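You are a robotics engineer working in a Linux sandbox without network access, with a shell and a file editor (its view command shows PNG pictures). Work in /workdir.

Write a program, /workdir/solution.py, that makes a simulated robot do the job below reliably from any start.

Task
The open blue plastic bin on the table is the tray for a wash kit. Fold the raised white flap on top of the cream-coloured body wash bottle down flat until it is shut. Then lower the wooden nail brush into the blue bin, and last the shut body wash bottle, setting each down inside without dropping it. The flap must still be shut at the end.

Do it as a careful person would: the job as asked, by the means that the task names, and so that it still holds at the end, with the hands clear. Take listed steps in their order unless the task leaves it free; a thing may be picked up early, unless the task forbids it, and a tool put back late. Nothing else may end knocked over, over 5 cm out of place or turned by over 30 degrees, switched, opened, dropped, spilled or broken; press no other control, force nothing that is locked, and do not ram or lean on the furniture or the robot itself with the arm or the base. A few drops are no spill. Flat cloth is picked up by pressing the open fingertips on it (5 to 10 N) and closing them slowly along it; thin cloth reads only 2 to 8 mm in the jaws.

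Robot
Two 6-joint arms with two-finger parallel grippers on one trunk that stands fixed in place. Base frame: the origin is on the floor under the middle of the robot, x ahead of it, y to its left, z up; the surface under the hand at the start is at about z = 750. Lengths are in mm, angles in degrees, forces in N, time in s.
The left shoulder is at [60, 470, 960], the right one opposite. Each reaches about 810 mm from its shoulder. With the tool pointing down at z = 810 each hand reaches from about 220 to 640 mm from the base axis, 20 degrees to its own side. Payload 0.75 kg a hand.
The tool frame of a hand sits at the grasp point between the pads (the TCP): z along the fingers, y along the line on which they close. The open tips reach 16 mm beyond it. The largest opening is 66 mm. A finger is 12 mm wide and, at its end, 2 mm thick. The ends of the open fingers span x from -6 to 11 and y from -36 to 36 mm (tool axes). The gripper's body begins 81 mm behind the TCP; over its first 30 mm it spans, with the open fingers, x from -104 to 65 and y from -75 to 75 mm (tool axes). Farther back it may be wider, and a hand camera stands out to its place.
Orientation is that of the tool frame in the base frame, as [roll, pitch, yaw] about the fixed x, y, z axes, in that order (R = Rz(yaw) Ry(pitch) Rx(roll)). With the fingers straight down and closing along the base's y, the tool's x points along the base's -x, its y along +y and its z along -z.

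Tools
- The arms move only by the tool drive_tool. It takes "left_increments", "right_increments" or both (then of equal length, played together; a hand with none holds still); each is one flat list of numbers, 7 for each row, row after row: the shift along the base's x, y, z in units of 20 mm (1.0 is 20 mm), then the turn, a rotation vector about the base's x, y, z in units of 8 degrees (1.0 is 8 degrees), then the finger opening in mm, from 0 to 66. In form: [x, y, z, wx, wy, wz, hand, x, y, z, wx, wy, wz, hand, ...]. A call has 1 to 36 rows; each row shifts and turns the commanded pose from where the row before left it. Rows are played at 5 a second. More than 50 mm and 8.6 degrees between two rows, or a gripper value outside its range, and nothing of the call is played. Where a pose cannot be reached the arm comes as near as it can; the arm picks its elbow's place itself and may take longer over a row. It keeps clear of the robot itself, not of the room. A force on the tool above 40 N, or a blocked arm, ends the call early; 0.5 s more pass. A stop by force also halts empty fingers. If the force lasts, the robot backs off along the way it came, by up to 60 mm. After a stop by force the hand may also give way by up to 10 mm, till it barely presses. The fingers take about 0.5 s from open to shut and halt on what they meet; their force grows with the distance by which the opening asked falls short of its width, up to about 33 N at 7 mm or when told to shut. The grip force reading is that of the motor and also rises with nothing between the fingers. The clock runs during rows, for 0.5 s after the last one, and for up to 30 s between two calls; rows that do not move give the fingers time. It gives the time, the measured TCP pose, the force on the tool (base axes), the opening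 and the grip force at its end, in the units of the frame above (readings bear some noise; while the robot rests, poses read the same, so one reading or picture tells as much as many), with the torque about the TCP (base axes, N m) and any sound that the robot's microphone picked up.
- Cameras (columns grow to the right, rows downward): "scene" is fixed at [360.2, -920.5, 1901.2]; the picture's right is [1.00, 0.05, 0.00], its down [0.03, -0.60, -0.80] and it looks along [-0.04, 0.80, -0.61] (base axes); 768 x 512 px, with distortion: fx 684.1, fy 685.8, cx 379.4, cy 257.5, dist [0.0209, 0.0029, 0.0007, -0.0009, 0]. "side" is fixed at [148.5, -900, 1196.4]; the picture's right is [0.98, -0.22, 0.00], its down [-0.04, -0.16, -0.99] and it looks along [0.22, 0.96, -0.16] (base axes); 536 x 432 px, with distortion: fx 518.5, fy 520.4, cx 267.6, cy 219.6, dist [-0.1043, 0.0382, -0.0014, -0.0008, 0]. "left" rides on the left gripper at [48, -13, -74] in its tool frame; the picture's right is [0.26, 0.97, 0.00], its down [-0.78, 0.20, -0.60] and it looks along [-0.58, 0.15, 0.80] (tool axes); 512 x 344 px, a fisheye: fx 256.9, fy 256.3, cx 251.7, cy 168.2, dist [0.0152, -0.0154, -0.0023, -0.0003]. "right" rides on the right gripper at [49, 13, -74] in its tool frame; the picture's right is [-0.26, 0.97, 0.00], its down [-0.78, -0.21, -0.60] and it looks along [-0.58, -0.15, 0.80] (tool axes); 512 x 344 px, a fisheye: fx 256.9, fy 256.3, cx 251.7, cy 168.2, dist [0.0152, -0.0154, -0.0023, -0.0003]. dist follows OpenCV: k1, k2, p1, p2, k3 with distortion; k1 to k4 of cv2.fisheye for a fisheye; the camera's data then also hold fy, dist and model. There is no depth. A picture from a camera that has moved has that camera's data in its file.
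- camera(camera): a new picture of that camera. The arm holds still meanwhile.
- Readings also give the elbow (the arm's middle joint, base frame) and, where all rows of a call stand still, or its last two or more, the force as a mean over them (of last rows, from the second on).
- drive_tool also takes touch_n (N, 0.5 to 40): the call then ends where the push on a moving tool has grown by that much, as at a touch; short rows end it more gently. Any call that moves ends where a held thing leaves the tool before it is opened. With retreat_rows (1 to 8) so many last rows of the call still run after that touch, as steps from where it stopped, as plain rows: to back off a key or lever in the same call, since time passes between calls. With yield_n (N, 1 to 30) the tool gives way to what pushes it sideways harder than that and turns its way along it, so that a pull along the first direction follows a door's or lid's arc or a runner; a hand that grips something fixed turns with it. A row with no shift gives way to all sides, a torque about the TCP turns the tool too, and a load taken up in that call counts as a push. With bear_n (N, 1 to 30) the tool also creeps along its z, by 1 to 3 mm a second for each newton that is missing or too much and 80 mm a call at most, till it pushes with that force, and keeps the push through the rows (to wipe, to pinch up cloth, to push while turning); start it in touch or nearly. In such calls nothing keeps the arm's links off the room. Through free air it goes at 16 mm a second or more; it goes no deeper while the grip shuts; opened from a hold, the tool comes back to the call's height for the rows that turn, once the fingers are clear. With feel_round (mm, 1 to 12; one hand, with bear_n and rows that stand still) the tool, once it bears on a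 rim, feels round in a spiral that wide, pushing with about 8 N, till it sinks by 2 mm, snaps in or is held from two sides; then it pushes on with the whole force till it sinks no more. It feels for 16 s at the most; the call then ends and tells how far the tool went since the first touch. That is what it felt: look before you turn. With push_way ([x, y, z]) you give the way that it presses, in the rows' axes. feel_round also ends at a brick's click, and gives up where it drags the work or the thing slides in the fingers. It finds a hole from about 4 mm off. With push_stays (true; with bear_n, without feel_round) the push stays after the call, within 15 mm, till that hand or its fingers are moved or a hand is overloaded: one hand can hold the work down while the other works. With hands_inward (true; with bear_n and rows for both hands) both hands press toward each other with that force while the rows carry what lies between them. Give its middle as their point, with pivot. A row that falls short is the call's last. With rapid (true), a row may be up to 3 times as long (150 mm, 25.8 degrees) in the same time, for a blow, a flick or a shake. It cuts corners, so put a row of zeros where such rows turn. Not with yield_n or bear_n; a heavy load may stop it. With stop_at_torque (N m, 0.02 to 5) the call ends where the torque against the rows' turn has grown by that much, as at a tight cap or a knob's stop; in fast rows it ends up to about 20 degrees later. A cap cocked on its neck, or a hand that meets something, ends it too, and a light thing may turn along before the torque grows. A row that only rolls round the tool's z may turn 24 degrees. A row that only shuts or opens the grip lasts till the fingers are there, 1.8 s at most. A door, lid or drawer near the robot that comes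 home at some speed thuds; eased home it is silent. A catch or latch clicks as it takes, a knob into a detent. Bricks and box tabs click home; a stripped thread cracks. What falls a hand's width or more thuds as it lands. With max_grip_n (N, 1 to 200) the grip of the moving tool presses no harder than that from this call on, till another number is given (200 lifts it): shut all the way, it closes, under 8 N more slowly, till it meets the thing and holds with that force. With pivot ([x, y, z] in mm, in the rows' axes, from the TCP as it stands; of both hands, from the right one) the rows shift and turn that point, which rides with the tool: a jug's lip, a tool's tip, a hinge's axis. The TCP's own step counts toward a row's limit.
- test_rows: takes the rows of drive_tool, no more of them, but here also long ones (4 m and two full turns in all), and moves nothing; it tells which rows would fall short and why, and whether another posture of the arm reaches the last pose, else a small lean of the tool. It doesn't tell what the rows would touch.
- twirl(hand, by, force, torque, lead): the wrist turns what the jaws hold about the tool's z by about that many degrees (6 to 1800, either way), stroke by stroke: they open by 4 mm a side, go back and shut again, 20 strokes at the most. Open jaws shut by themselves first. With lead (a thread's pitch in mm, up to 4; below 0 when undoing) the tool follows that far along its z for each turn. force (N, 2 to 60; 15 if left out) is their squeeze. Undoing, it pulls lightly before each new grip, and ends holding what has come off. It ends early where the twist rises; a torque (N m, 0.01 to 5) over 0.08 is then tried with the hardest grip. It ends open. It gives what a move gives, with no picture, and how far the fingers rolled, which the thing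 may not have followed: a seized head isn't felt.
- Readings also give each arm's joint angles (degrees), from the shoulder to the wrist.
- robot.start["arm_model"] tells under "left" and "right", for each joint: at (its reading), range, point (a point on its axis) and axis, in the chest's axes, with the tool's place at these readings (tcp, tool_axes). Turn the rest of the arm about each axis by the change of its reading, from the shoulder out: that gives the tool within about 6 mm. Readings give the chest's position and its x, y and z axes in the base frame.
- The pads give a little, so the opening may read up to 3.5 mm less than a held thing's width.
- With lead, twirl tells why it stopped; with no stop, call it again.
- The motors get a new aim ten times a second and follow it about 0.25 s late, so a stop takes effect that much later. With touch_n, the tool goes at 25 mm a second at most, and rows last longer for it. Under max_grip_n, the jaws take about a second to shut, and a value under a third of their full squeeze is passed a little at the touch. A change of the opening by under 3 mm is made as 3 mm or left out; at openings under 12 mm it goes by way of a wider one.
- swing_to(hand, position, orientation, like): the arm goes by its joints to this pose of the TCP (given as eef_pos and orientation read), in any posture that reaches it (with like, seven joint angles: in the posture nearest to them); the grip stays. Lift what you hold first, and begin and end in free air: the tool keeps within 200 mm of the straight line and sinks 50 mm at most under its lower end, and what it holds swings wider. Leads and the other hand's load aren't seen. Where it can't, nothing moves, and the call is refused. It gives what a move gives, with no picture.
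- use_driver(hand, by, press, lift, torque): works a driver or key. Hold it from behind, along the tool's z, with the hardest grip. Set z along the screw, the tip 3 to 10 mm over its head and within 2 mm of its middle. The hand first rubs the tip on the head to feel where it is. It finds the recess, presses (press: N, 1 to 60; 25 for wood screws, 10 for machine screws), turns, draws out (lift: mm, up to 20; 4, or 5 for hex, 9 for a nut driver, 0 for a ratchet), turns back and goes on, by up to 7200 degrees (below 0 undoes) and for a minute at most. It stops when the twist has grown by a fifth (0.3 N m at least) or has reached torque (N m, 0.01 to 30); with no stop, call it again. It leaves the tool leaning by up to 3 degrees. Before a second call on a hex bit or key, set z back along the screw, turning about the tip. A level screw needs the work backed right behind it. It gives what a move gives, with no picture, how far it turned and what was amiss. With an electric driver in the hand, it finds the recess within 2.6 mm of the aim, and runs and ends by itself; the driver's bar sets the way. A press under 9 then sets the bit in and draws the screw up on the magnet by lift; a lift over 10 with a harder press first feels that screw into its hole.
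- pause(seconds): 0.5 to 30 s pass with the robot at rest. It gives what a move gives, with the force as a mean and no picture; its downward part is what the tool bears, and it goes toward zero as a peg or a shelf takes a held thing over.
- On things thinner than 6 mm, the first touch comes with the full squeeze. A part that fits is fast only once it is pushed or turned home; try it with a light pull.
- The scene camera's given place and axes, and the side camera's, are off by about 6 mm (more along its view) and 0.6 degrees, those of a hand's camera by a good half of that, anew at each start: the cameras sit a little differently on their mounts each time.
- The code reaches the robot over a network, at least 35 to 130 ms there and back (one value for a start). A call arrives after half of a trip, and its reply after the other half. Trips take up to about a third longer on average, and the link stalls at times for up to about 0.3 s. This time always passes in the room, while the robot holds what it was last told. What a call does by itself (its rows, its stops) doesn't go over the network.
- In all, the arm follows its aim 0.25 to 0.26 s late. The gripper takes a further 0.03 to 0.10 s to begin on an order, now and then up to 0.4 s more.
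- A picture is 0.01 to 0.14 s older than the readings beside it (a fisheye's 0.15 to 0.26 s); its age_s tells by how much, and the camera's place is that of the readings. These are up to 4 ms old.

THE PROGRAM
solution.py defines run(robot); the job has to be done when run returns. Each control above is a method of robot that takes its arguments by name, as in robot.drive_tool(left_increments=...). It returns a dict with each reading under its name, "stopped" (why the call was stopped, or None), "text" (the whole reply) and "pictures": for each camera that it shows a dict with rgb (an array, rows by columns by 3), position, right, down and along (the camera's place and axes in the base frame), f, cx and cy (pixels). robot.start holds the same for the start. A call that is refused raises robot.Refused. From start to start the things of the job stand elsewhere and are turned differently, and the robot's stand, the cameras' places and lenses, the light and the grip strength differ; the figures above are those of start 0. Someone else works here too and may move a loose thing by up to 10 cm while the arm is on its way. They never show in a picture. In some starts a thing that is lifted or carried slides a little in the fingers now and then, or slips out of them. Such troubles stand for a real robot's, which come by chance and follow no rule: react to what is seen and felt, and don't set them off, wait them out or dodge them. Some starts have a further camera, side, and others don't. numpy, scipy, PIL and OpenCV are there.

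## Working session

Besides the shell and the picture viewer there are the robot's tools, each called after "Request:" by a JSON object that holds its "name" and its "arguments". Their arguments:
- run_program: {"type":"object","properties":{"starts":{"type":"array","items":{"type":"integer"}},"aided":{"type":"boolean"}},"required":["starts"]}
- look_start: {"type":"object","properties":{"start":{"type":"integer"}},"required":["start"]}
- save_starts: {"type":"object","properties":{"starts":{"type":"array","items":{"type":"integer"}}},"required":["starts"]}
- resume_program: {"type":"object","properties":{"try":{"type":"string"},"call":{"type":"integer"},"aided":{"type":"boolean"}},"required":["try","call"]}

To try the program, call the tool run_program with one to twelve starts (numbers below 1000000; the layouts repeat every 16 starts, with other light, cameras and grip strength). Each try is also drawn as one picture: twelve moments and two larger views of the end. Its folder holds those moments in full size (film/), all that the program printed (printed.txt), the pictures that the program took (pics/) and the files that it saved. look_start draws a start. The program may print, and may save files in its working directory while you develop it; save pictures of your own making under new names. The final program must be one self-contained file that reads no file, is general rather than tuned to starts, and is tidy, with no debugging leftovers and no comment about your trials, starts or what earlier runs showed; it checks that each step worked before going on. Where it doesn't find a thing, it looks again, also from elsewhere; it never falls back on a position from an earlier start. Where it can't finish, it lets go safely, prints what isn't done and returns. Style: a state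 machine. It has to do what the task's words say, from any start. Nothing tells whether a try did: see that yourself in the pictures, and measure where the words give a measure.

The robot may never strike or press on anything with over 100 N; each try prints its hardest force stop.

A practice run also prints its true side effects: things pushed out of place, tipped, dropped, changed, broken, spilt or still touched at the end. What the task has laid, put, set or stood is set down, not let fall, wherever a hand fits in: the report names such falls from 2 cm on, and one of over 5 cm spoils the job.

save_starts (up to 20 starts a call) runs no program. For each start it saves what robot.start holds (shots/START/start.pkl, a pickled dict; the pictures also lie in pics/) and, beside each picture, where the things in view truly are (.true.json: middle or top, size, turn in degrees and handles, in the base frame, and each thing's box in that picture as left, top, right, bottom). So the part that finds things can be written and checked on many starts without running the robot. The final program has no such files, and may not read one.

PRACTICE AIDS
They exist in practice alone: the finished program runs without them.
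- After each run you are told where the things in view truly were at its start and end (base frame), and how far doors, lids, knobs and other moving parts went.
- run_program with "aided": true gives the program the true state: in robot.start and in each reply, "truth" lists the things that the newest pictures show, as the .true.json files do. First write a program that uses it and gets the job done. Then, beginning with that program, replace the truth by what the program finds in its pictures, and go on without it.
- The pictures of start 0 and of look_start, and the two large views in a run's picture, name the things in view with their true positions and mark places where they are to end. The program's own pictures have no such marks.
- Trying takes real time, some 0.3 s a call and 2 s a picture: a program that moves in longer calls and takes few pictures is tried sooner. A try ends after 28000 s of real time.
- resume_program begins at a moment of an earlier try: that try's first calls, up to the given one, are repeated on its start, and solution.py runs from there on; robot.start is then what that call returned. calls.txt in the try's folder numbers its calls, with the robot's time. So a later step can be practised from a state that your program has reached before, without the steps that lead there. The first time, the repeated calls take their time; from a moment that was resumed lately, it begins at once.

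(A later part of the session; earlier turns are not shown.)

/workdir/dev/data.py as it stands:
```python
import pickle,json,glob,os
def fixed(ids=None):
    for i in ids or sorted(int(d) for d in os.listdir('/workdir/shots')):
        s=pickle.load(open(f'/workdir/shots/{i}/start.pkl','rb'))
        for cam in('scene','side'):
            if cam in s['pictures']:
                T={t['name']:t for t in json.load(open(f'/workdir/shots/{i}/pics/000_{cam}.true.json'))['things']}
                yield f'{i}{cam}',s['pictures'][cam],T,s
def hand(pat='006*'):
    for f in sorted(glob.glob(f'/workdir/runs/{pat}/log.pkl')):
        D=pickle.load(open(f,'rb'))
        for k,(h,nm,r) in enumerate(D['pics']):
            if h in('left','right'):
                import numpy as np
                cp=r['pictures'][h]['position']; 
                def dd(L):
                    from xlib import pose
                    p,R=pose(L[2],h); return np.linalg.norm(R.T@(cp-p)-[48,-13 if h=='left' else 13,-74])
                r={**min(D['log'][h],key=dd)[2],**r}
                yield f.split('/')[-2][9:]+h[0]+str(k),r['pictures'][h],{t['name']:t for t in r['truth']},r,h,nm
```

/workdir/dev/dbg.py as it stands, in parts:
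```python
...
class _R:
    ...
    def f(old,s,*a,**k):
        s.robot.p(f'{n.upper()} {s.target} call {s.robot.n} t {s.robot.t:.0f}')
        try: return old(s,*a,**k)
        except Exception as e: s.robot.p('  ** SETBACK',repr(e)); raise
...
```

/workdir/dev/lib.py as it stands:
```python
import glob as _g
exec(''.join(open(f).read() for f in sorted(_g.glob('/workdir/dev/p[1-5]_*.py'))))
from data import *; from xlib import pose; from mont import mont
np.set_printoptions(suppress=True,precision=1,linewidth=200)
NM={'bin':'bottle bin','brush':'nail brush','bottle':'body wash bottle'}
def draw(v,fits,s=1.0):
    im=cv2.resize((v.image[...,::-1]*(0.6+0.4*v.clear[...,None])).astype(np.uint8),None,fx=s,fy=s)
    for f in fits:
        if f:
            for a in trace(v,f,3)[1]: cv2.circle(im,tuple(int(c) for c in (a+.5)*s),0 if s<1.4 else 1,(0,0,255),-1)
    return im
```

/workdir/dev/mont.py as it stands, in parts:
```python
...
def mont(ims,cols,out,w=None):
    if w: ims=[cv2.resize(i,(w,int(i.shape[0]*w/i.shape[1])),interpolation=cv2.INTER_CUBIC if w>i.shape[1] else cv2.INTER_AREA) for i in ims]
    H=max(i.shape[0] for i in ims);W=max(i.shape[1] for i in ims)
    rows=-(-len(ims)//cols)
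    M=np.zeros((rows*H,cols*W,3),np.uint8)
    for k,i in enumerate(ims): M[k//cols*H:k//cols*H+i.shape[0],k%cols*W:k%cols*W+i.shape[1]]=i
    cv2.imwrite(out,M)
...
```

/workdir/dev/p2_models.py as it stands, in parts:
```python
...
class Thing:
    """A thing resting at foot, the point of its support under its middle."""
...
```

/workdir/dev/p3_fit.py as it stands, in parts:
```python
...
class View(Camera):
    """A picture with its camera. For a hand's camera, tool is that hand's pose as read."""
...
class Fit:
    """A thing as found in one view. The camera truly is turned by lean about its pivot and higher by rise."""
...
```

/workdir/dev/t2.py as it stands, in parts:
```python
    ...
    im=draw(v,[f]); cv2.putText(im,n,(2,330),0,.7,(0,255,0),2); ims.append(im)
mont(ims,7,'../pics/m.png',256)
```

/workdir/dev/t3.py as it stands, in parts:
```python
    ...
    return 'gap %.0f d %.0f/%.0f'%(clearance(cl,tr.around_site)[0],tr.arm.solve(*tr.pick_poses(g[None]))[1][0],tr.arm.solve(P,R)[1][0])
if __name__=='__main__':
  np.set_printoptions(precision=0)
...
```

```bash
cd /workdir/runs/009_start3; head -125 log.txt | cut -c1-210; tail -1 log.txt
```

```text
SEARCH bin call 0 t 0
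      .1 t5 r n8 d[-119.3   71.1   83. ] at [ 281.6 -398.1 1121.6] F [12.  3.  6.] w 66.0 flap 110.0 
      .2 t7 l n5 d[ 16.2   3.2 -23.5] at [ 398.   310.5 1077.6] F [-0. -2.  6.] w 66.0 flap 110.0 
   see#0 bin z1078 s0.51 sh0.86 upright [468.5 312.5 750. ] yaw 166 flap 0 lean [-3.7  1.2] rise -2.3 err [6.5 7.5] -5.8
SEARCH brush call 3 t 7
      .4 t11 l n9 d[  48.5 -192.   -60.8] at [ 446.4  120.2 1013.2] F [-14.  15.  -6.] w 66.0 flap 110.0 
      .5 t12 l n3 d[-4.8  1.4 18.2] at [ 443.6  118.3 1012.5] F [ 11. -11.   1.] w 66.0 flap 110.0 
   see#1 brush z1010 s0.74 sh1.00 upright [538.7  76.2 750. ] yaw -13 flap 0 lean [-2.2 -0. ] rise 2.0 err [18.7  0.2] -5.4
SEARCH bottle call 6 t 12
      .7 t17 l n5 d[-89.9 -35.2  13.2] at [ 355.6   85.6 1028.1] F [ 14. -18.   4.] w 66.0 flap 110.0 
   see#2 bottle z1030 s0.72 sh1.00 upright [377.3  68.2 750. ] yaw 39 flap 109 lean [-3.9  4.7] rise 1.5 err [-0.7 -1.8] -5.7
FOLD None call 8 t 17
   stance left [0.8 0.8 7.8]
      .9 t22 l n14 d[27.5 19.6 -1.9] at [ 380.3  103.6 1027.1] F [ 14. -17.   6.] w 66.0 flap 110.0 
   see#3 bottle z1029 s0.68 sh1.00 upright [379.6  69.9 750. ] yaw 40 flap 109 lean [-4.1  4.7] rise 0.7 err [ 1.6 -0.1] -4.9
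      .11 t25 l n5 d[-15.5 -19.9 -45.8] at [365.8  87.9 996.1] F [ 3. -4.  6.] w 66.0 flap 110.0 
   see#4 bottle z997 s0.65 sh1.00 upright [380.5  67.6 750. ] yaw 40 flap 110 lean [-4.2  5. ] rise 2.3 err [ 2.5 -2.4] -5.2
      .13 t28 l n5 d[  0.6  -2.4 -41.3] at [363.5  85.2 958.6] F [ 0. -2.  6.] w 66.0 flap 110.0 
      .14 t29 l n3 d[ 5.7 -0.7  0.4] at [367.2  84.5 955.6] F [-11.  14.  -4.] w 66.0 flap 110.0 
      .15 t30 l n4 d[ 1.9 -6.4  7.6] at [370.4  77.8 962.9] F [-11.  16.  -4.] w 66.0 flap 110.0 
      .16 t32 l n4 d[ 8.2 -4.2  6.1] at [377.2  73.8 968.3] F [-12.  16.  -5.] w 66.0 flap 108.1 
      .17 t33 l n4 d[ 3.7 -9.8  4. ] at [382.7  64.8 972.2] F [-12.  17.  -6.] w 66.0 flap 89.5 
      .18 t34 l n3 d[ 5.  -5.4  0.8] at [386.9  59.2 972.6] F [-12.  17.  -5.] w 66.0 flap 74.9 
      .19 t36 l n3 d[ 5.4 -5.2 -0.9] at [392.7  53.4 971.3] F [-14.  17.  -5.] w 66.0 flap 57.0 
      .20 t37 l n3 d[ 4.  -5.3 -1.2] at [396.7  47.9 970. ] F [-15.  18.  -5.] w 66.0 flap 44.3 
      .21 t38 l n3 d[ 5.5 -3.2 -4.4] at [401.8  44.7 965.1] F [-14.  19.  -5.] w 66.0 flap 28.3 
      .22 t39 l n3 d[-0.4 -5.8 -6.8] at [402.5  39.5 958.9] F [-8.  9. -1.] w 66.0 flap 13.5 
      .23 t40 l n4 d[-0.4  0.5 34.1] at [402.3  39.5 993.4] F [-16.  20.  -7.] w 66.0 flap 13.4 
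   see#5 bottle z996 s0.80 sh0.70 upright [384.9  69.2 750. ] yaw 40 flap 13 lean [-4.6  4.9] rise 2.4 err [ 6.9 -0.8] -5.4
PRESS None call 24 t 40
   stance left [0.8 0.9 8.9]
      .25 t44 l n4 d[-4.   4.7 39.6] at [ 400.2   41.1 1013.4] F [-3.  3. -9.] w 66.0 flap 13.4 
      .26 t46 l n3 d[-7.8 24.3 -4.7] at [ 390.8   65.  1011.1] F [ 15. -22.   6.] w 66.0 flap 13.4 
      .27 t47 l n3 d[ -2.2  -3.8 -17.2] at [391.   63.5 994.4] F [ 14. -19.   4.] w 66.0 flap 13.4 
   see#6 bottle z997 s0.80 sh0.98 upright [383.2  69.1 750. ] yaw 39 flap 11 lean [-4.4  4.9] rise 2.3 err [ 5.2 -0.9] -5.8
      .29 t50 l n2 d[0. 0. 0.] at [390.5  63.7 994.6] F [-1.  1. -6.] w 0.0 flap 13.4 
      .30 t52 l n5 d[ -4.   -2.3 -49.8] at [385.7  63.1 965. ] F [ 3. -3.  6.] w 0.0 flap 13.4 
      .31 t53 l n3 d[ 6.  -1.6  2.1] at [388.3  63.  963.3] F [-12.  15.  -3.] w 0.0 flap 13.4 
      .32 t54 l n2 d[ 0.  0. -4.] at [390.   61.  961.2] F [-5.  6.  2.] w 0.0 flap 13.4 
      .33 t55 l n2 d[-0.8  1.  -4. ] at [389.6  61.2 957.4] F [ 2. -4.  6.] w 0.0 flap 13.4 
      .34 t56 l n2 d[-0.7  0.9 -4. ] at [389.1  62.1 952.2] F [ 4. -5.  6.] w 0.0 flap 5.1 
      .35 t57 l n2 d[-0.4  0.4 -4. ] at [389.8  61.9 949.1] F [  8. -10.   8.] w 0.0 flap 0.2  heard: click
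      .36 t58 l n3 d[ 0.   0.  20.9] at [388.3  64.1 958.5] F [-6.  8. -6.] w 0.0 flap -0.0 
      .37 t60 l n5 d[-3.7  0.6 51.6] at [385.3  62.7 999.8] F [ 1. -1. -8.] w 0.0 flap -0.0 
      .38 t61 l n2 d[0. 0. 0.] at [ 385.4   62.7 1000.5] F [ 3. -4. -6.] w 66.0 flap -0.0 
   see#7 bottle z1003 s0.79 sh0.92 upright [383.2  68.2 750. ] yaw 38 flap 0 lean [-4.4  5. ] rise 2.0 err [ 5.2 -1.8] -6.5
PICK brush call 39 t 61
   plan left bin [-22.2  12.   18.4 -10.2] [  5.2 -20.    7.2  -5.2  -3.2] 8.3
   plan right bin [-87.6  31.8 -10.   30. ] [ 30.   75.  248.5   8.8  15. ] 9271.4
      .40 t66 l n3 d[ 0.8 -1.1 -5.6] at [ 385.7   62.9 1014.6] F [-14.  17.  -8.] w 66.0 flap -0.0 
      .41 t70 l n18 d[79.7 57.3 -1.9] at [ 465.5  119.5 1012.9] F [-8.  5. -1.] w 66.0 flap -0.0 
      .42 t72 l n3 d[-4.6  4.  15.4] at [ 462.9  121.8 1010. ] F [ 19. -20.   6.] w 66.0 flap -0.0 
   see#8 brush z1012 s0.77 sh1.00 upright [524.8  66.9 750. ] yaw -14 flap 0 lean [-5.2  2.4] rise 5.0 err [ 4.8 -9.1] -5.8
   plan left bin [43.9  7.6  1.4 -9. ] [ -6.5 -21.9 180.2   0.4  -7.5] 7.1
   plan right bin [-88.2  45.   -0.6  30. ] [ 30.   68.  246.1   6.9  15. ] 8915.2
      .44 t74 l n3 d[ 21.4 -16.2 -16.6] at [ 480.4  107.  1010.2] F [-21.  17.  -9.] w 66.0 flap -0.0 
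      .45 t78 l n15 d[  29.1  -23.7 -176.8] at [510.5  83.8 836.7] F [ 4. -2.  6.] w 66.0 flap -0.0 
      .46 t79 l n3 d[ 3.1 -5.8  6.3] at [513.8  81.  838.5] F [-20.  19.  -0.] w 66.0 flap -0.0 
   see#9 brush z844 s0.79 sh1.00 upright [517.1  72.3 750. ] yaw -15 flap 0 lean [-5.8  3.3] rise 0.7 err [-2.9 -3.7] -7.5
      .48 t81 l n4 d[-5.3  4.2 24.6] at [508.1  86.2 840.9] F [ 23. -19.  -3.] w 66.0 flap -0.0 
      .49 t82 l n3 d[-4.2 -2.3  2.8] at [503.   84.4 843.9] F [ 22. -20.  -3.] w 66.0 flap -0.0 
      .50 t83 l n3 d[  3.4   4.5 -20. ] at [505.6  85.5 843.3] F [-15.  13.  -0.] w 66.0 flap -0.0 
   see#10 brush z844 s0.75 sh1.00 upright [516.2  70.7 750. ] yaw -16 flap 0 lean [-6.3  3.5] rise 0.0 err [-3.8 -5.3] -7.7
      .52 t85 l n5 d[  7.7 -12.2 -41.1] at [513.8  77.2 805.5] F [-18.  16.   3.] w 66.0 flap -0.0 
      .53 t86 l n3 d[ 1.2 -1.7 -3.3] at [515.5  75.7 801.7] F [-19.  18.   4.] w 66.0 flap -0.0 
      .54 t87 l n3 d[  3.   -5.8 -20.3] at [517.3  69.4 781. ] F [-18.  17.   4.] w 66.0 flap -0.0 
   see#11 brush z781 s0.72 sh0.95 upright [517.5  73.3 750. ] yaw -16 flap 0 lean [-5.4  3.5] rise 0.9 err [-2.5 -2.7] -7.7
      !! moved nail brush [520.0, 76.0, 767.0] -> [520.0, 71.0, 767.0] yaw 172.0 172.0 tilt 0
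      .56 t89 l n2 d[0. 0. 0.] at [517.8  69.  781. ] F [-7.  6.  5.] w 36.0 flap -0.0 
      .57 t93 l n20 d[-37.7  34.3 253.4] at [ 484.3   96.5 1010.4] F [ 4. -3. -6.] w 36.0 flap -0.0 held [ -0.3   1.5 -14.4] tilt 0 z 979.0
PLACE brush call 57 t 93
      .58 t96 l n10 d[-72.2 222.2  60.5] at [ 416.9  316.4 1088.8] F [16. -8.  5.] w 36.0 flap -0.0 held [ -3.9  -0.4 -17.8] tilt 11 z 1046.0
   see#12 bin z1089 s0.43 sh0.30 upright [483.9 251.3 750. ] yaw 77 flap 0 lean [-6.3  4.3] rise 0.1 err [ 21.9 -53.7] -94.8
      .60 t99 l n8 d[ 14.8 -99.5  11.7] at [ 427.3  221.2 1109.2] F [-15.  13. -13.] w 36.0 flap -0.0 held [ -3.3   1.8 -17.2] tilt 7 z 1069.0
   see#13 bin z1109 s0.29 sh0.19 upright [468.2 291.3 750. ] yaw 169 flap 0 lean [-6.7  3.1] rise -0.1 err [  6.2 -13.7] -3.3
      .62 t104 l n15 d[-15.  132.5  35.2] at [ 418.2  348.7 1138. ] F [18. -7.  7.] w 36.0 flap -0.0 held [ -3.2   0.3 -17. ] tilt 10 z 1095.0
   see#14 bin z1138 s0.29 sh0.18 upright [458.  298.3 750. ] yaw 167 flap 0 lean [-6.9  2. ] rise -0.0 err [-4.  -6.7] -4.5
  ** SETBACK Setback('the bin is not where it was')
RECOVER brush call 63 t 104
SET_DOWN brush call 63 t 104
      .64 t108 l n12 d[  65.4 -247.1 -138.4] at [ 475.2  110.7 1003.1] F [-17.  16.  -7.] w 36.0 flap -0.0 held [ -1.2   1.3 -15.1] tilt 2 z 969.0
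      .65 t109 l n3 d[ 6.2 -2.8  8.4] at [ 481.7  104.5 1011.8] F [-21.  18.  -9.] w 36.0 flap -0.0 held [ -0.7   0.5 -13.8] tilt 1 z 980.0
      .66 t112 l n16 d[  33.8  -26.  -188.4] at [515.1  80.2 827.4] F [ 3. -3.  5.] w 36.0 flap -0.0 held [  0.9   1.8 -14.4] tilt 1 z 796.0
      .67 t114 l n3 d[  2.1 -11.    4.2] at [517.3  71.5 826.8] F [-22.  21.  -0.] w 36.0 flap -0.0 held [  1.7   1.5 -13.8] tilt 1 z 795.0
      .68 t115 l n3 d[  0.6   4.3 -24.8] at [518.9  73.2 807.2] F [ 4. -3.  6.] w 36.0 flap -0.0 held [  2.1   1.8 -14.2] tilt 0 z 776.0
      .69 t116 l n2 d[ 0.  0. -4.] at [518.4  73.5 802.3] F [-2.  2.  4.] w 36.0 flap -0.0 held [  1.6   2.5 -14.3] tilt 0 z 771.0
      .70 t117 l n2 d[ 0.2 -0.1 -4. ] at [518.6  73.6 798.5] F [ 4. -3.  5.] w 36.0 flap -0.0 held [  1.4   1.4 -14.5] tilt 0 z 767.0
      .71 t118 l n2 d[ 0.1 -0.2 -4. ] at [518.7  73.3 794.6] F [ 3. -1.  5.] w 36.0 flap -0.0 held [  1.3   1.7 -13.6] tilt 0 z 763.0
      .72 t119 l n2 d[ 0.1 -0.  -4. ] at [518.7  73.4 790.9] F [ 1. -2.  4.] w 36.0 flap -0.0 held [  1.3   1.6 -13.9] tilt 0 z 759.0
      .73 t120 l n2 d[ 0.1 -0.1 -4. ] at [518.6  73.1 787.1] F [ 4. -2.  5.] w 36.0 flap -0.0 held [  1.4   1.9 -14.1] tilt 0 z 756.0
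      .74 t121 l n2 d[ 0.1  0.1 -4. ] at [518.5  73.3 783.2] F [ 1. -1.  4.] w 36.0 flap -0.0 held [  1.5   1.7 -14.2] tilt 0 z 752.0
      .75 t122 l n2 d[ 0.2 -0.  -4. ] at [519.   73.  781.1] F [ 3. -4.  9.] w 36.0 flap -0.0 held [  2.    2.  -14.1] tilt 0 z 750.0
      .76 t123 l n2 d[-0.1  0.1 -4. ] at [519.5  72.5 781.2] F [-0.  1. 11.] w 36.0 flap -0.0 held [  1.5   1.5 -14.2] tilt 0 z 750.0
      .77 t124 l n2 d[0. 0. 6.] at [519.4  72.4 781.3] F [-10.   9.   6.] w 36.0 flap -0.0 held [  1.6   1.6 -14.3] tilt 0 z 750.0
      .78 t125 l n2 d[0. 0. 0.] at [519.2  72.5 780.8] F [-2.  3.  4.] w 55.8 flap -0.0 
      .79 t127 l n8 d[ 4.2 -7.3 89.6] at [519.7  69.2 838.9] F [-1.  0. -8.] w 55.8 flap -0.0 
   see#15 brush z839 s0.83 sh0.92 upright [519.9  70.7 750. ] yaw -15 flap 0 lean [-6.2  3.5] rise 0.4 err [-1.1 -3.3] -7.3
      .81 t132 l n17 d[-41.7  37.7 174. ] at [ 484.9   98.9 1017.2] F [-0. -0. -8.] w 55.8 flap -0.0 
      .82 t133 l n2 d[0. 0. 0.] at [ 484.8   98.8 1019.6] F [ 15. -14.   4.] w 66.0 flap -0.0 
      .83 t134 l n2 d[0. 0. 0.] at [ 484.9   98.9 1020. ] F [ 15. -14.   3.] w 66.0 flap -0.0 
      .84 t135 l n2 d[0. 0. 0.] at [ 484.6   99.1 1020.2] F [ 15. -14.   3.] w 66.0 flap -0.0 
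SEARCH bin call 84 t 135
      .85 t137 l n10 d[-71.  226.9  50.4] at [ 417.   324.1 1087.1] F [16. -8.  5.] w 66.0 flap -0.0 
   see#16 bin z1087 s0.73 sh0.88 upright [451.8 307.2 750. ] yaw 167 flap 0 lean [-5.1  4.3] rise 0.6 err [-10.2   2.2] -5.2
PICK brush call 86 t 137
   plan left bin [77.   5.7 10.5 -7.3] [  5.7 -34.3  13.5  -2.6  -1. ] 5.8
   plan right bin [-80.9  29.8 -10.   30. ] [ 30.   75.  246.7   7.9  15. ] 7715.3
      .87 t143 l n11 d[  35.9 -221.7  -83.3] at [ 447.1  109.  1009.6] F [-13.  14.  -4.] w 66.0 flap -0.0 
      .88 t144 l n3 d[4.3 2.4 4.8] at [ 450.   108.8 1013.7] F [-16.  14.  -8.] w 66.0 flap -0.0 
   see#17 brush z1014 s0.81 sh1.00 upright [514.4  71.8 750. ] yaw -14 flap 0 lean [-3.6  5.1] rise 1.9 err [-6.6 -2.2] -6.4
   plan left bin [-49.2   5.8  18.6  -8.5] [ -5.3  -2.8 181.8  -1.2   1.9] 6.0
   plan right bin [-89.7  44.6  -4.8  30. ] [ 28.2  49.  270.  -25.7  15. ] 7990.7
      .90 t147 l n3 d[32.1 -5.3 -1.1] at [ 482.   103.4 1015. ] F [-20.  16.  -9.] w 66.0 flap -0.0 
      .91 t150 l n15 d[  19.   -16.2 -178.3] at [501.9  88.2 838.3] F [ 4. -3.  5.] w 66.0 flap -0.0 
      .92 t151 l n3 d[ 4.3 -5.6  6.5] at [505.4  85.3 840.1] F [-16.  14.  -0.] w 66.0 flap -0.0 
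   see#18 brush z842 s0.73 sh1.00 upright [516.7  70.4 750. ] yaw -16 flap 0 lean [-4.8  3.8] rise 1.1 err [-4.3 -3.6] -7.9
      .94 t154 l n7 d[ 28.9 -13.5 -39.2] at [533.1  68.9 801.9] F [-25.  20.   1.] w 66.0 flap -0.0 
      .95 t155 l n4 d[ -1.   -5.7 -22.4] at [535.1  66.2 777.8] F [-23.  22.   2.] w 66.0 flap -0.0 
   see#19 brush z779 s0.74 sh0.71 upright [519.8  73.9 750. ] yaw -15 flap 0 lean [-5.1  3.3] rise 1.9 err [-1.2 -0.1] -7.4
      !! moved nail brush [521.0, 74.0, 767.0] -> [520.0, 70.0, 767.0] yaw 172.0 170.0 tilt 0
      .97 t157 l n2 d[0. 0. 0.] at [535.1  66.1 777.7] F [-13.  12.   3.] w 36.0 flap -0.0 
      .98 t161 l n20 d[-45.4  38.9 253.1] at [ 491.1   99.8 1007.7] F [-0. -1. -8.] w 35.6 flap -0.0 held [-16.1   5.2 -10.7] tilt 0 z 979.0
PLACE brush call 98 t 161
      .99 t164 l n11 d[-123.4  224.1   56. ] at [ 367.1  321.4 1085.5] F [12. -8.  7.] w 35.6 flap -0.0 held [-18.1  -0.4 -15.5] tilt 5 z 1049.0
      .100 t166 l n3 d[  1.5   0.6 -23. ] at [ 366.5  325.6 1073.1] F [-3. -0.  2.] w 35.6 flap -0.0 held [-18.5  -0.6 -16.1] tilt 6 z 1037.0
END 629.9 394 real 653
```

```bash
cd /workdir/dev; cat > show.py <<'E'
from lib import *
import sys
def load(run): return pickle.load(open(glob.glob(f'/workdir/runs/{run}*/pics.pkl')[0],'rb'))
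def mkfit(d): return d and Fit(Thing(**d['thing']),*[d[k] for k in('lean','rise','score','shown')])
if __name__=='__main__':
    ims=[]; w=int(sys.argv[1]); run=None
    for a in sys.argv[2:]:
        if ':' in a: run,a=a.split(':'); P=load(run)
        d=P[int(a)]; v=View(d['pic'],d['tool'],d['width']); f=mkfit(d['fit'])
        im=draw(v,[f]); cv2.putText(im,f"{run}#{a} {f.score if f else 0:.2f}",(2,335),0,.6,(0,255,0),2); ims.append(im)
    mont(ims,max(1,1540//w),'../pics/m.png',w)
E
OMP_NUM_THREADS=1 python3 show.py 512 009:11 12 13 14 5 7; grep -n "see#\|^[A-Z]\|\*\*" ../runs/009_start3/log.txt | tail -32 | cut -c1-170;  tail -48 ../runs/009_start3/log.txt | cut -c1-190 | grep -v "see#"
```

```text
360:   see#56 brush z785 s0.77 sh0.81 upright [504.4  84.5 750. ] yaw -16 flap 0 lean [-4.7  3.2] rise 1.1 err [-1.6  0.5] -7.1
363:PLACE brush call 296 t 470
366:   see#57 bin z1079 s0.22 sh0.26 upright [460.1 305.3 750. ] yaw 167 flap 0 lean [-4.6  3.9] rise 1.7 err [-1.9  0.3] -5.1
368:   see#58 bin z1107 s0.37 sh0.24 upright [462.4 298.7 750. ] yaw 167 flap 0 lean [-4.8  3.9] rise 1.3 err [ 0.4 -6.3] -4.7
370:   see#59 bin z1130 s0.38 sh0.26 upright [441.4 309.3 750. ] yaw 168 flap 0 lean [-4.5  5. ] rise 1.1 err [-20.6   4.3] -4.3
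371:  ** SETBACK Setback('the bin is not where it was')
372:RECOVER brush call 303 t 481
373:SET_DOWN brush call 303 t 481
385:   see#60 brush z855 s0.86 sh0.90 upright [490.7  94.7 750. ] yaw -10 flap 0 lean [-4.5  4. ] rise 0.5 err [-2.3  0.7] -7.3
390:SEARCH bin call 318 t 506
392:   see#61 bin z1089 s0.51 sh0.88 upright [461.5 298.2 750. ] yaw 167 flap 0 lean [-6.6  2. ] rise -3.1 err [-0.5 -6.8] -4.9
393:PICK brush call 320 t 508
398:   see#62 brush z1014 s0.79 sh1.00 upright [498.1  82.4 750. ] yaw -9 flap 0 lean [-5.7  2.7] rise -0.6 err [  5.1 -11.6] -6.2
405:   see#63 brush z845 s0.86 sh1.00 upright [493.3  90.7 750. ] yaw -11 flap 0 lean [-5.7  3. ] rise -0.9 err [ 0.3 -3.3] -7.5
408:   see#64 brush z846 s0.85 sh1.00 upright [491.5  90.6 750. ] yaw -11 flap 0 lean [-5.7  3.3] rise -0.8 err [-1.5 -3.4] -7.9
413:   see#65 brush z781 s0.77 sh0.91 upright [491.4  93.  750. ] yaw -11 flap 0 lean [-5.7  3.1] rise -0.3 err [-1.6 -1. ] -8.3
416:PLACE brush call 338 t 538
418:   see#66 bin z1089 s0.56 sh0.36 upright [462.4 300.8 750. ] yaw 167 flap 0 lean [-6.6  2.2] rise -0.9 err [ 0.4 -4.2] -4.5
420:SET_DOWN brush call 340 t 543
436:   see#67 brush z842 s0.73 sh0.82 upright [466.9 338.3 754. ] yaw -174 flap 0 lean [-6.1  2.2] rise -3.7 err [ 4.9 -3.7] -8.6
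439:PICK bottle call 357 t 568
443:   see#68 bottle z1028 s0.70 sh1.00 upright [381.1  71.2 750. ] yaw 40 flap 0 lean [-3.9  4.3] rise -1.9 err [3.1 1.2] -5.3
448:   see#69 bottle z979 s0.73 sh1.00 upright [382.7  70.3 750. ] yaw 39 flap 3 lean [-3.6  4.3] rise 1.5 err [4.7 0.3] -5.7
452:   see#70 bottle z918 s0.69 sh0.97 upright [382.8  69.1 750. ] yaw 38 flap 0 lean [-3.8  4.4] rise 2.2 err [ 4.8 -0.9] -6.9
455:PLACE bottle call 368 t 591
457:   see#71 bin z1087 s0.59 sh0.47 upright [448.1 307.7 750. ] yaw 166 flap 0 lean [-4.3  6.3] rise 0.6 err [-13.9   2.7] -5.6
459:SET_DOWN bottle call 370 t 595
477:   see#72 bottle z980 s0.54 sh1.00 upright [459.7 280.5 754. ] yaw 157 flap 1 lean [-4.   6.4] rise 0.4 err [-0.3 -0.5] 0.5
480:INSPECT None call 389 t 621
482:   see#73 bin z1083 s0.47 sh0.88 upright [463.5 307.6 750. ] yaw 166 flap 0 lean [-4.9  2. ] rise -1.9 err [1.5 2.6] -5.7
484:   see#74 bottle z1034 s0.75 sh1.00 upright [460.4 281.2 754. ] yaw 149 flap 3 lean [-5.5  2.3] rise 0.2 err [0.4 0.2] -7.5
486:END 629.9 394 real 653
PICK bottle call 357 t 568
   plan left bin [182.6   0.8   0.    0. ] [ -7.   43.4 -12.5   0.    0. ] 0.2
   plan right bin [80.2 70.   0.   0. ] [ 30.   75.  175.4   0.    0. ] 584.9
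      .358 t572 l n10 d[ -72.8 -239.4   -2.6] at [ 389.4   98.4 1031.5] F [-14.  17.  -9.] w 66.0 flap -0.0 
   plan left bin [182.6   0.6   0.    0. ] [ -7.3  43.  -11.5   0.    0. ] 0.1
   plan right bin [78.8 70.   0.   0. ] [ 30.   75.  176.8   0.    0. ] 584.9
      .360 t576 l n3 d[ -4.3 -20.9 -15. ] at [ 388.    76.7 1015.8] F [-15.  19.  -9.] w 66.0 flap -0.0 
      .361 t578 l n4 d[ -3.4   1.  -17.9] at [383.6  76.3 981.2] F [ 18. -21.   4.] w 66.0 flap -0.0 
      .363 t581 l n6 d[ -1.6  -5.6 -61.5] at [380.6  72.5 940.4] F [ 3. -2.  6.] w 66.0 flap -0.0 
      .364 t583 l n3 d[ 3.3 -4.1  0.4] at [382.3  70.3 936.1] F [-12.  17.  -1.] w 66.0 flap -0.0 
      .365 t584 l n3 d[ -1.7   3.2 -24.2] at [382.4  70.4 916.9] F [ 2. -2.  6.] w 66.0 flap -0.0 
      .367 t587 l n2 d[0. 0. 0.] at [382.1  71.1 914.1] F [ 5. -8.  9.] w 38.0 flap -0.0 
      .368 t591 l n16 d[-13.9  18.  175.2] at [ 372.1   82.  1063.5] F [ 3. -4. -9.] w 37.0 flap 0.1 held [ -1.1  -2.  -74.5] tilt 4 z 900.0
PLACE bottle call 368 t 591
      .369 t595 l n17 d[ 31.8 227.    7.2] at [ 405.3  311.  1085.6] F [ 17. -10.   6.] w 37.0 flap 0.1 held [ -2.3   8.  -77.6] tilt 8 z 917.0
   plan left bin [ -7.1  43.3 -12.5   0.    0. ] 0.0
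SET_DOWN bottle call 370 t 595
      .371 t597 l n4 d[ 42.  -53.2 -23.7] at [ 442.  265. 1069.] F [-14.   9.  -9.] w 37.0 flap 0.1 held [  5.   3. -77.] tilt 6 z 901.0
      .372 t600 l n10 d[   0.3    3.3 -106.7] at [441.6 265.9 968.2] F [ 0. -1.  5.] w 37.0 flap 0.1 held [  5.4   5.1 -77.2] tilt 7 z 800.0
      .373 t601 l n3 d[ 3.7 -3.9  0.4] at [443.  261.8 964.3] F [-14.   9.  -6.] w 37.0 flap 0.1 held [  5.    4.2 -77.3] tilt 6 z 797.0
      .374 t602 l n3 d[  1.    5.5 -24.6] at [444.9 266.1 944.2] F [ 1. -1.  4.] w 37.0 flap 0.1 held [  5.1   4.9 -77.2] tilt 7 z 776.0
      .375 t603 l n2 d[ 0.  0. -4.] at [444.8 266.1 940.4] F [ 2. -2.  4.] w 37.0 flap 0.1 held [  5.2   5.9 -77.4] tilt 7 z 772.0
      .376 t604 l n2 d[ 0.  0. -4.] at [445.6 265.8 935.7] F [ 1. -2.  4.] w 37.0 flap 0.1 held [  5.4   5.2 -76.7] tilt 7 z 768.0
      .377 t606 l n2 d[-0.4  0.2 -4. ] at [445.2 266.2 931.2] F [ 1. -1.  5.] w 37.0 flap 0.1 held [  5.8   5.8 -77.2] tilt 7 z 763.0
      .378 t606 l n2 d[-0.2 -0.  -4. ] at [445.2 266.4 927.5] F [ 1. -1.  4.] w 36.6 flap 0.1 held [  5.8   5.6 -76.5] tilt 7 z 759.0
      .379 t608 l n2 d[-0.2 -0.1 -4. ] at [445.  266.3 923.2] F [ 1. -2.  4.] w 36.6 flap 0.1 held [  6.    5.7 -77.2] tilt 7 z 755.0
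      .380 t608 l n2 d[-0.1 -0.1 -4. ] at [445.4 266.3 919.9] F [ 5. -4.  9.] w 36.6 flap 0.1 held [  5.6   5.7 -76.9] tilt 7 z 752.0
      .381 t610 l n2 d[-0.2 -0.1 -4. ] at [447.9 265.6 919.8] F [10. -7. 15.] w 36.6 flap 0.1 held [  4.1   6.4 -76.8] tilt 6 z 752.0
      .382 t610 l n2 d[-1.5  0.2 -4. ] at [448.4 265.6 919.8] F [11. -6. 17.] w 36.6 flap 0.1 held [  4.6   6.4 -76.8] tilt 6 z 753.0
      .383 t612 l n2 d[0.  0.  7.9] at [447.  266.2 919.9] F [ 4. -1.  5.] w 36.6 flap 0.1 held [  5.    5.8 -76.9] tilt 6 z 752.0
      !! moved body wash bottle [452.0, 272.0, 843.0] -> [460.0, 278.0, 842.0] yaw 161.0 156.0 tilt 2
      .384 t613 l n2 d[0. 0. 0.] at [444.8 267.3 919.7] F [-2.  2.  3.] w 56.8 flap -0.0 
      .385 t615 l n7 d[ 0.3 -2.5 75.8] at [445.6 264.1 977.9] F [ 0. -0. -8.] w 56.8 flap -0.0 
      .386 t616 l n2 d[0. 0. 0.] at [445.8 264.  979.3] F [-0. -1. -8.] w 65.7 flap -0.0 
      .388 t620 l n4 d[-0.6  0.3 35.7] at [ 445.4  265.3 1013.9] F [ 1.  1. -8.] w 65.7 flap -0.0 
      .389 t621 l n2 d[0. 0. 0.] at [ 445.8  265.1 1014.4] F [ 2. -0. -7.] w 65.7 flap -0.0 
INSPECT None call 389 t 621
      .390 t622 l n5 d[-51.6  55.5  60. ] at [ 397.2  318.8 1082.4] F [12. -8.  4.] w 65.7 flap -0.0 
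      .392 t625 l n5 d[ 61.8 -39.2 -53.5] at [ 452.6  284.3 1036. ] F [-15.   8.  -7.] w 65.7 flap -0.0 
      .394 t630 l n11 d[-175.2  120.9   88.7] at [ 285.3  398.2 1124.1] F [10. -6.  6.] w 65.7 flap -0.0 
END 629.9 394 real 653
```

```bash
cd /workdir/dev; wc -l *.py; cat p1_geom.py p2_models.py
```

```text
    28 an1.py
    20 an2.py
    14 an3.py
    28 an4.py
    19 an5.py
    11 an6.py
    12 an7.py
     5 build.py
    52 calib.py
    37 calib2.py
    13 crop.py
    20 data.py
    53 dbg.py
    48 kin0.py
    11 lib.py
    10 mont.py
    73 old_p2.py
   120 old_p3.py
    19 ov0.py
    34 ov1.py
    23 ov2.py
    90 p1_geom.py
   110 p2_models.py
   265 p3_fit.py
   219 p4_arm.py
   255 p5_plan.py
   362 p6_job.py
    11 show.py
    25 t1.py
    13 t2.py
    28 t3.py
    30 xlib.py
  2058 total
from dataclasses import dataclass, replace
from enum import Enum, auto

import cv2
import numpy as np
from scipy.spatial.transform import Rotation

UP = np.array([0.0, 0.0, 1.0])


def unit(v):
    v = np.asarray(v, float)
    return v / np.maximum(np.linalg.norm(v, axis=-1, keepdims=True), 1e-9)


def turn(rotvec):
    """Rotation matrix of a rotation vector in degrees."""
    return Rotation.from_rotvec(np.asarray(rotvec, float), degrees=True).as_matrix()


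def turn_of(matrix):
    """Rotation vector, in degrees, of a rotation matrix."""
    return Rotation.from_matrix(matrix).as_rotvec(degrees=True)


def about(axis, angle):
    """Rotation matrices about a base axis (0, 1 or 2) for one angle in degrees or many."""
    cos, sin = np.cos(np.radians(angle)), np.sin(np.radians(angle))
    i, j = (axis + 1) % 3, (axis + 2) % 3
    matrix = np.zeros(np.shape(angle) + (3, 3))
    matrix[..., axis, axis] = 1
    matrix[..., i, i], matrix[..., i, j], matrix[..., j, i], matrix[..., j, j] = cos, -sin, sin, cos
    return matrix


def spin(yaw):
    return about(2, yaw)


def wrap(angle, period=360.0):
    return (angle + period / 2) % period - period / 2


class Camera:
    """Lens model and pose of one picture; axes holds right, down and along as columns."""

    def __init__(self, picture):
        self.position = np.array(picture["position"], float)
        axes = np.column_stack([picture["right"], picture["down"], picture["along"]])
        self.axes = Rotation.from_matrix(axes).as_matrix()
        self.focal = np.array([picture["f"], picture.get("fy", picture["f"])], float)
        self.centre = np.array([picture["cx"], picture["cy"]], float)
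        self.dist = np.zeros(5)
        given = np.array(picture.get("dist", []), float)
        self.dist[:len(given)] = given
        self.fisheye = picture.get("model") == "fisheye"

    def project(self, points):
        """Pixels of base-frame points; points outside the lens's field land far off."""
        p = (np.asarray(points, float) - self.position) @ self.axes
        k = self.dist
        if self.fisheye:
            r = np.maximum(np.hypot(p[..., 0], p[..., 1]), 1e-9)
            t = np.minimum(np.arctan2(r, p[..., 2]), 1.6)
            s = t * t
            q = p[..., :2] * (t * (1 + s * (k[0] + s * (k[1] + s * (k[2] + s * k[3])))) / r)[..., None]
        else:
            q = p[..., :2] / np.maximum(p[..., 2:], 1.0)
            x, y = q[..., 0], q[..., 1]
            s = np.minimum(x * x + y * y, 1.5)
            g = 1 + s * (k[0] + s * (k[1] + s * k[4]))
            q = np.stack([x * g + 2 * k[2] * x * y + k[3] * (s + 2 * x * x),
                          y * g + 2 * k[3] * x * y + k[2] * (s + 2 * y * y)], -1)
        return np.clip(q * self.focal + self.centre, -4000, 4000)

    def rays(self, pixels):
        """Unit directions, in the base frame, through the given pixels."""
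        pixels = np.asarray(pixels, float).reshape(-1, 1, 2)
        matrix = np.array([[self.focal[0], 0, self.centre[0]], [0, self.focal[1], self.centre[1]], [0, 0, 1]])
        if self.fisheye:
            q = cv2.fisheye.undistortPoints(pixels, matrix, self.dist[:4])
        else:
            q = cv2.undistortPoints(pixels, matrix, self.dist)
        q = q.reshape(-1, 2)
        return unit(np.column_stack([q, np.ones(len(q))]) @ self.axes.T)

    def on_level(self, pixels, z):
        """Where the rays through the pixels meet the level plane at height z."""
        rays = self.rays(pixels)
        return self.position + rays * ((z - self.position[2]) / np.minimum(rays[:, 2], -1e-3))[:, None]


# ---------------------------------------------------------------- shapes of the things

TABLE_Z = 750.0

# Height, half width and half thickness of the bottle's body. The hinge lies on its +y side.
BOTTLE_PROFILE = [(0, 31, 18), (4, 34, 21), (24, 34.5, 21.3), (63, 30.8, 19.8), (95, 34, 21.4),
                  (120, 33.8, 21), (135, 26.7, 18.5), (157, 16.5, 16.5)]
CAP_RADIUS, CAP_BOTTOM, CAP_TOP, FLAP_TOP = 19.2, 157.0, 175.0, 185.5
HINGE = np.array([0.0, 19.0, 177.0])
BRUSH_HALF_LENGTH, BRUSH_HALF_WIDTH, WOOD_BOTTOM, BRUSH_HEIGHT = 47.2, 17.8, 14.0, 34.0
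# The bin's length runs along its y; the cut-out end is at -y.
BIN_HALF_WIDTH, BIN_HALF_LENGTH, BIN_HEIGHT, BIN_LOW_END, BIN_LIP, BIN_FLOOR = 74.4, 117.2, 125.0, 66.0, 12.0, 4.0


def oval(half_x, half_y, z, power=2.0, count=28):
    t = np.linspace(0, 2 * np.pi, count, endpoint=False)
    c, s = np.cos(t), np.sin(t)
    return np.column_stack([half_x * np.sign(c) * np.abs(c) ** (2 / power),
                            half_y * np.sign(s) * np.abs(s) ** (2 / power), np.full(count, float(z))])


def rounded_rectangle(half_x, half_y, radius, z):
    return np.array([[sx * (half_x - radius + radius * np.cos(t)), sy * (half_y - radius + radius * np.sin(t)), z]
                     for sx in (-1, 1) for sy in (-1, 1) for t in np.linspace(0, np.pi / 2, 5)])


def block(xs, ys, zs):
    return np.array([[x, y, z] for x in xs for y in ys for z in zs], float)


def swing_flap(points, angle):
    """Points of the shut flap, in the bottle's frame, once it stands open by the angle."""
    return (np.asarray(points, float) - HINGE) @ turn([-angle, 0, 0]).T + HINGE


def bottle_parts(flap):
    """Convex pieces of the bottle; the flap is the last one."""
    rings = [oval(a, b, z, 2.0 if a == b else 2.6) for z, a, b in BOTTLE_PROFILE]
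    parts = [np.vstack(pair) for pair in zip(rings, rings[1:])]
    parts.append(np.vstack([oval(CAP_RADIUS, CAP_RADIUS, z) for z in (CAP_BOTTOM, CAP_TOP)]))
    lid = np.vstack([oval(CAP_RADIUS, CAP_RADIUS, z) for z in (CAP_TOP + 1, FLAP_TOP)])
    return parts + [swing_flap(lid, flap)]


def brush_parts():
    """The brush's wooden block; its dark bristles hardly show."""
    levels = ((2, WOOD_BOTTOM), (0, WOOD_BOTTOM + 2), (0, BRUSH_HEIGHT - 4.4), (1.3, BRUSH_HEIGHT - 1.3),
              (4.4, BRUSH_HEIGHT))
    return [np.vstack([rounded_rectangle(BRUSH_HALF_LENGTH - inset, BRUSH_HALF_WIDTH - inset, 12 - inset, z)
                       for inset, z in levels])]


def bin_parts():
    """Convex pieces whose union has the bin's silhouette."""
    def ring(z):
        taper = 3.6 * (1 - z / BIN_HEIGHT)
        return rounded_rectangle(BIN_HALF_WIDTH - taper, BIN_HALF_LENGTH - taper, 3, z)

    shell = np.vstack([ring(0), ring(BIN_HEIGHT)])
    walls = [shell[shell[:, 1] > 0], shell[shell[:, 0] > 0], shell[shell[:, 0] < 0]]
    lips = [block((side * (BIN_HALF_WIDTH - BIN_LIP), side * (BIN_HALF_WIDTH - 3)),
                  (1 - BIN_HALF_LENGTH, 4 - BIN_HALF_LENGTH), (BIN_LOW_END, BIN_HEIGHT)) for side in (-1, 1)]
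    return [np.vstack([ring(0), ring(BIN_LOW_END)])] + walls + lips


RIGID_PARTS = {"brush": brush_parts(), "bin": bin_parts()}

# How a thing may rest: the turn from its own frame, and then the shift that lays it on its support.
RESTS = {
    "upright": (np.eye(3), np.zeros(3)),
    "lying": (turn([90, 0, 0]), np.array([0.0, 80.0, 21.3])),
    "on its back": (turn([180, 0, 0]), np.array([0.0, 0.0, BRUSH_HEIGHT])),
    "on its side": (turn([90, 0, 0]), np.array([0.0, (WOOD_BOTTOM + BRUSH_HEIGHT) / 2, BRUSH_HALF_WIDTH])),
}


@dataclass
class Thing:
    """A thing resting at foot, the point of its support under its middle."""
    name: str
    foot: np.ndarray
    yaw: float = 0.0
    rest: str = "upright"
    flap: float = 0.0

    def to_base(self, points):
        """Points given in the thing's own frame, in the base frame."""
        rotation, shift = RESTS[self.rest]
        return (np.asarray(points, float) @ rotation.T + shift) @ spin(self.yaw).T + self.foot

    def to_own(self, points):
        rotation, shift = RESTS[self.rest]
        return ((np.asarray(points, float) - self.foot) @ spin(self.yaw) - shift) @ rotation

    def parts(self):
        own = bottle_parts(self.flap) if self.name == "bottle" else RIGID_PARTS[self.name]
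        return [self.to_base(part) for part in own]


def finger_hulls(opening):
    """The two fingers as convex point sets in the tool frame."""
    hulls = []
    for side in (-1, 1):
        slices = [block(xs, (side * (opening / 2 + inner), side * (opening / 2 + outer)), (z,))
                  for z, xs, inner, outer in ((16, (-4, 8), 0, 3), (-45, (-24, 27), 3, 27),
                                              (-60, (-29, 31), 5, 28), (-78, (-22, 22), 7, 28))]
        hulls.append(np.vstack(slices))
    return hulls
```

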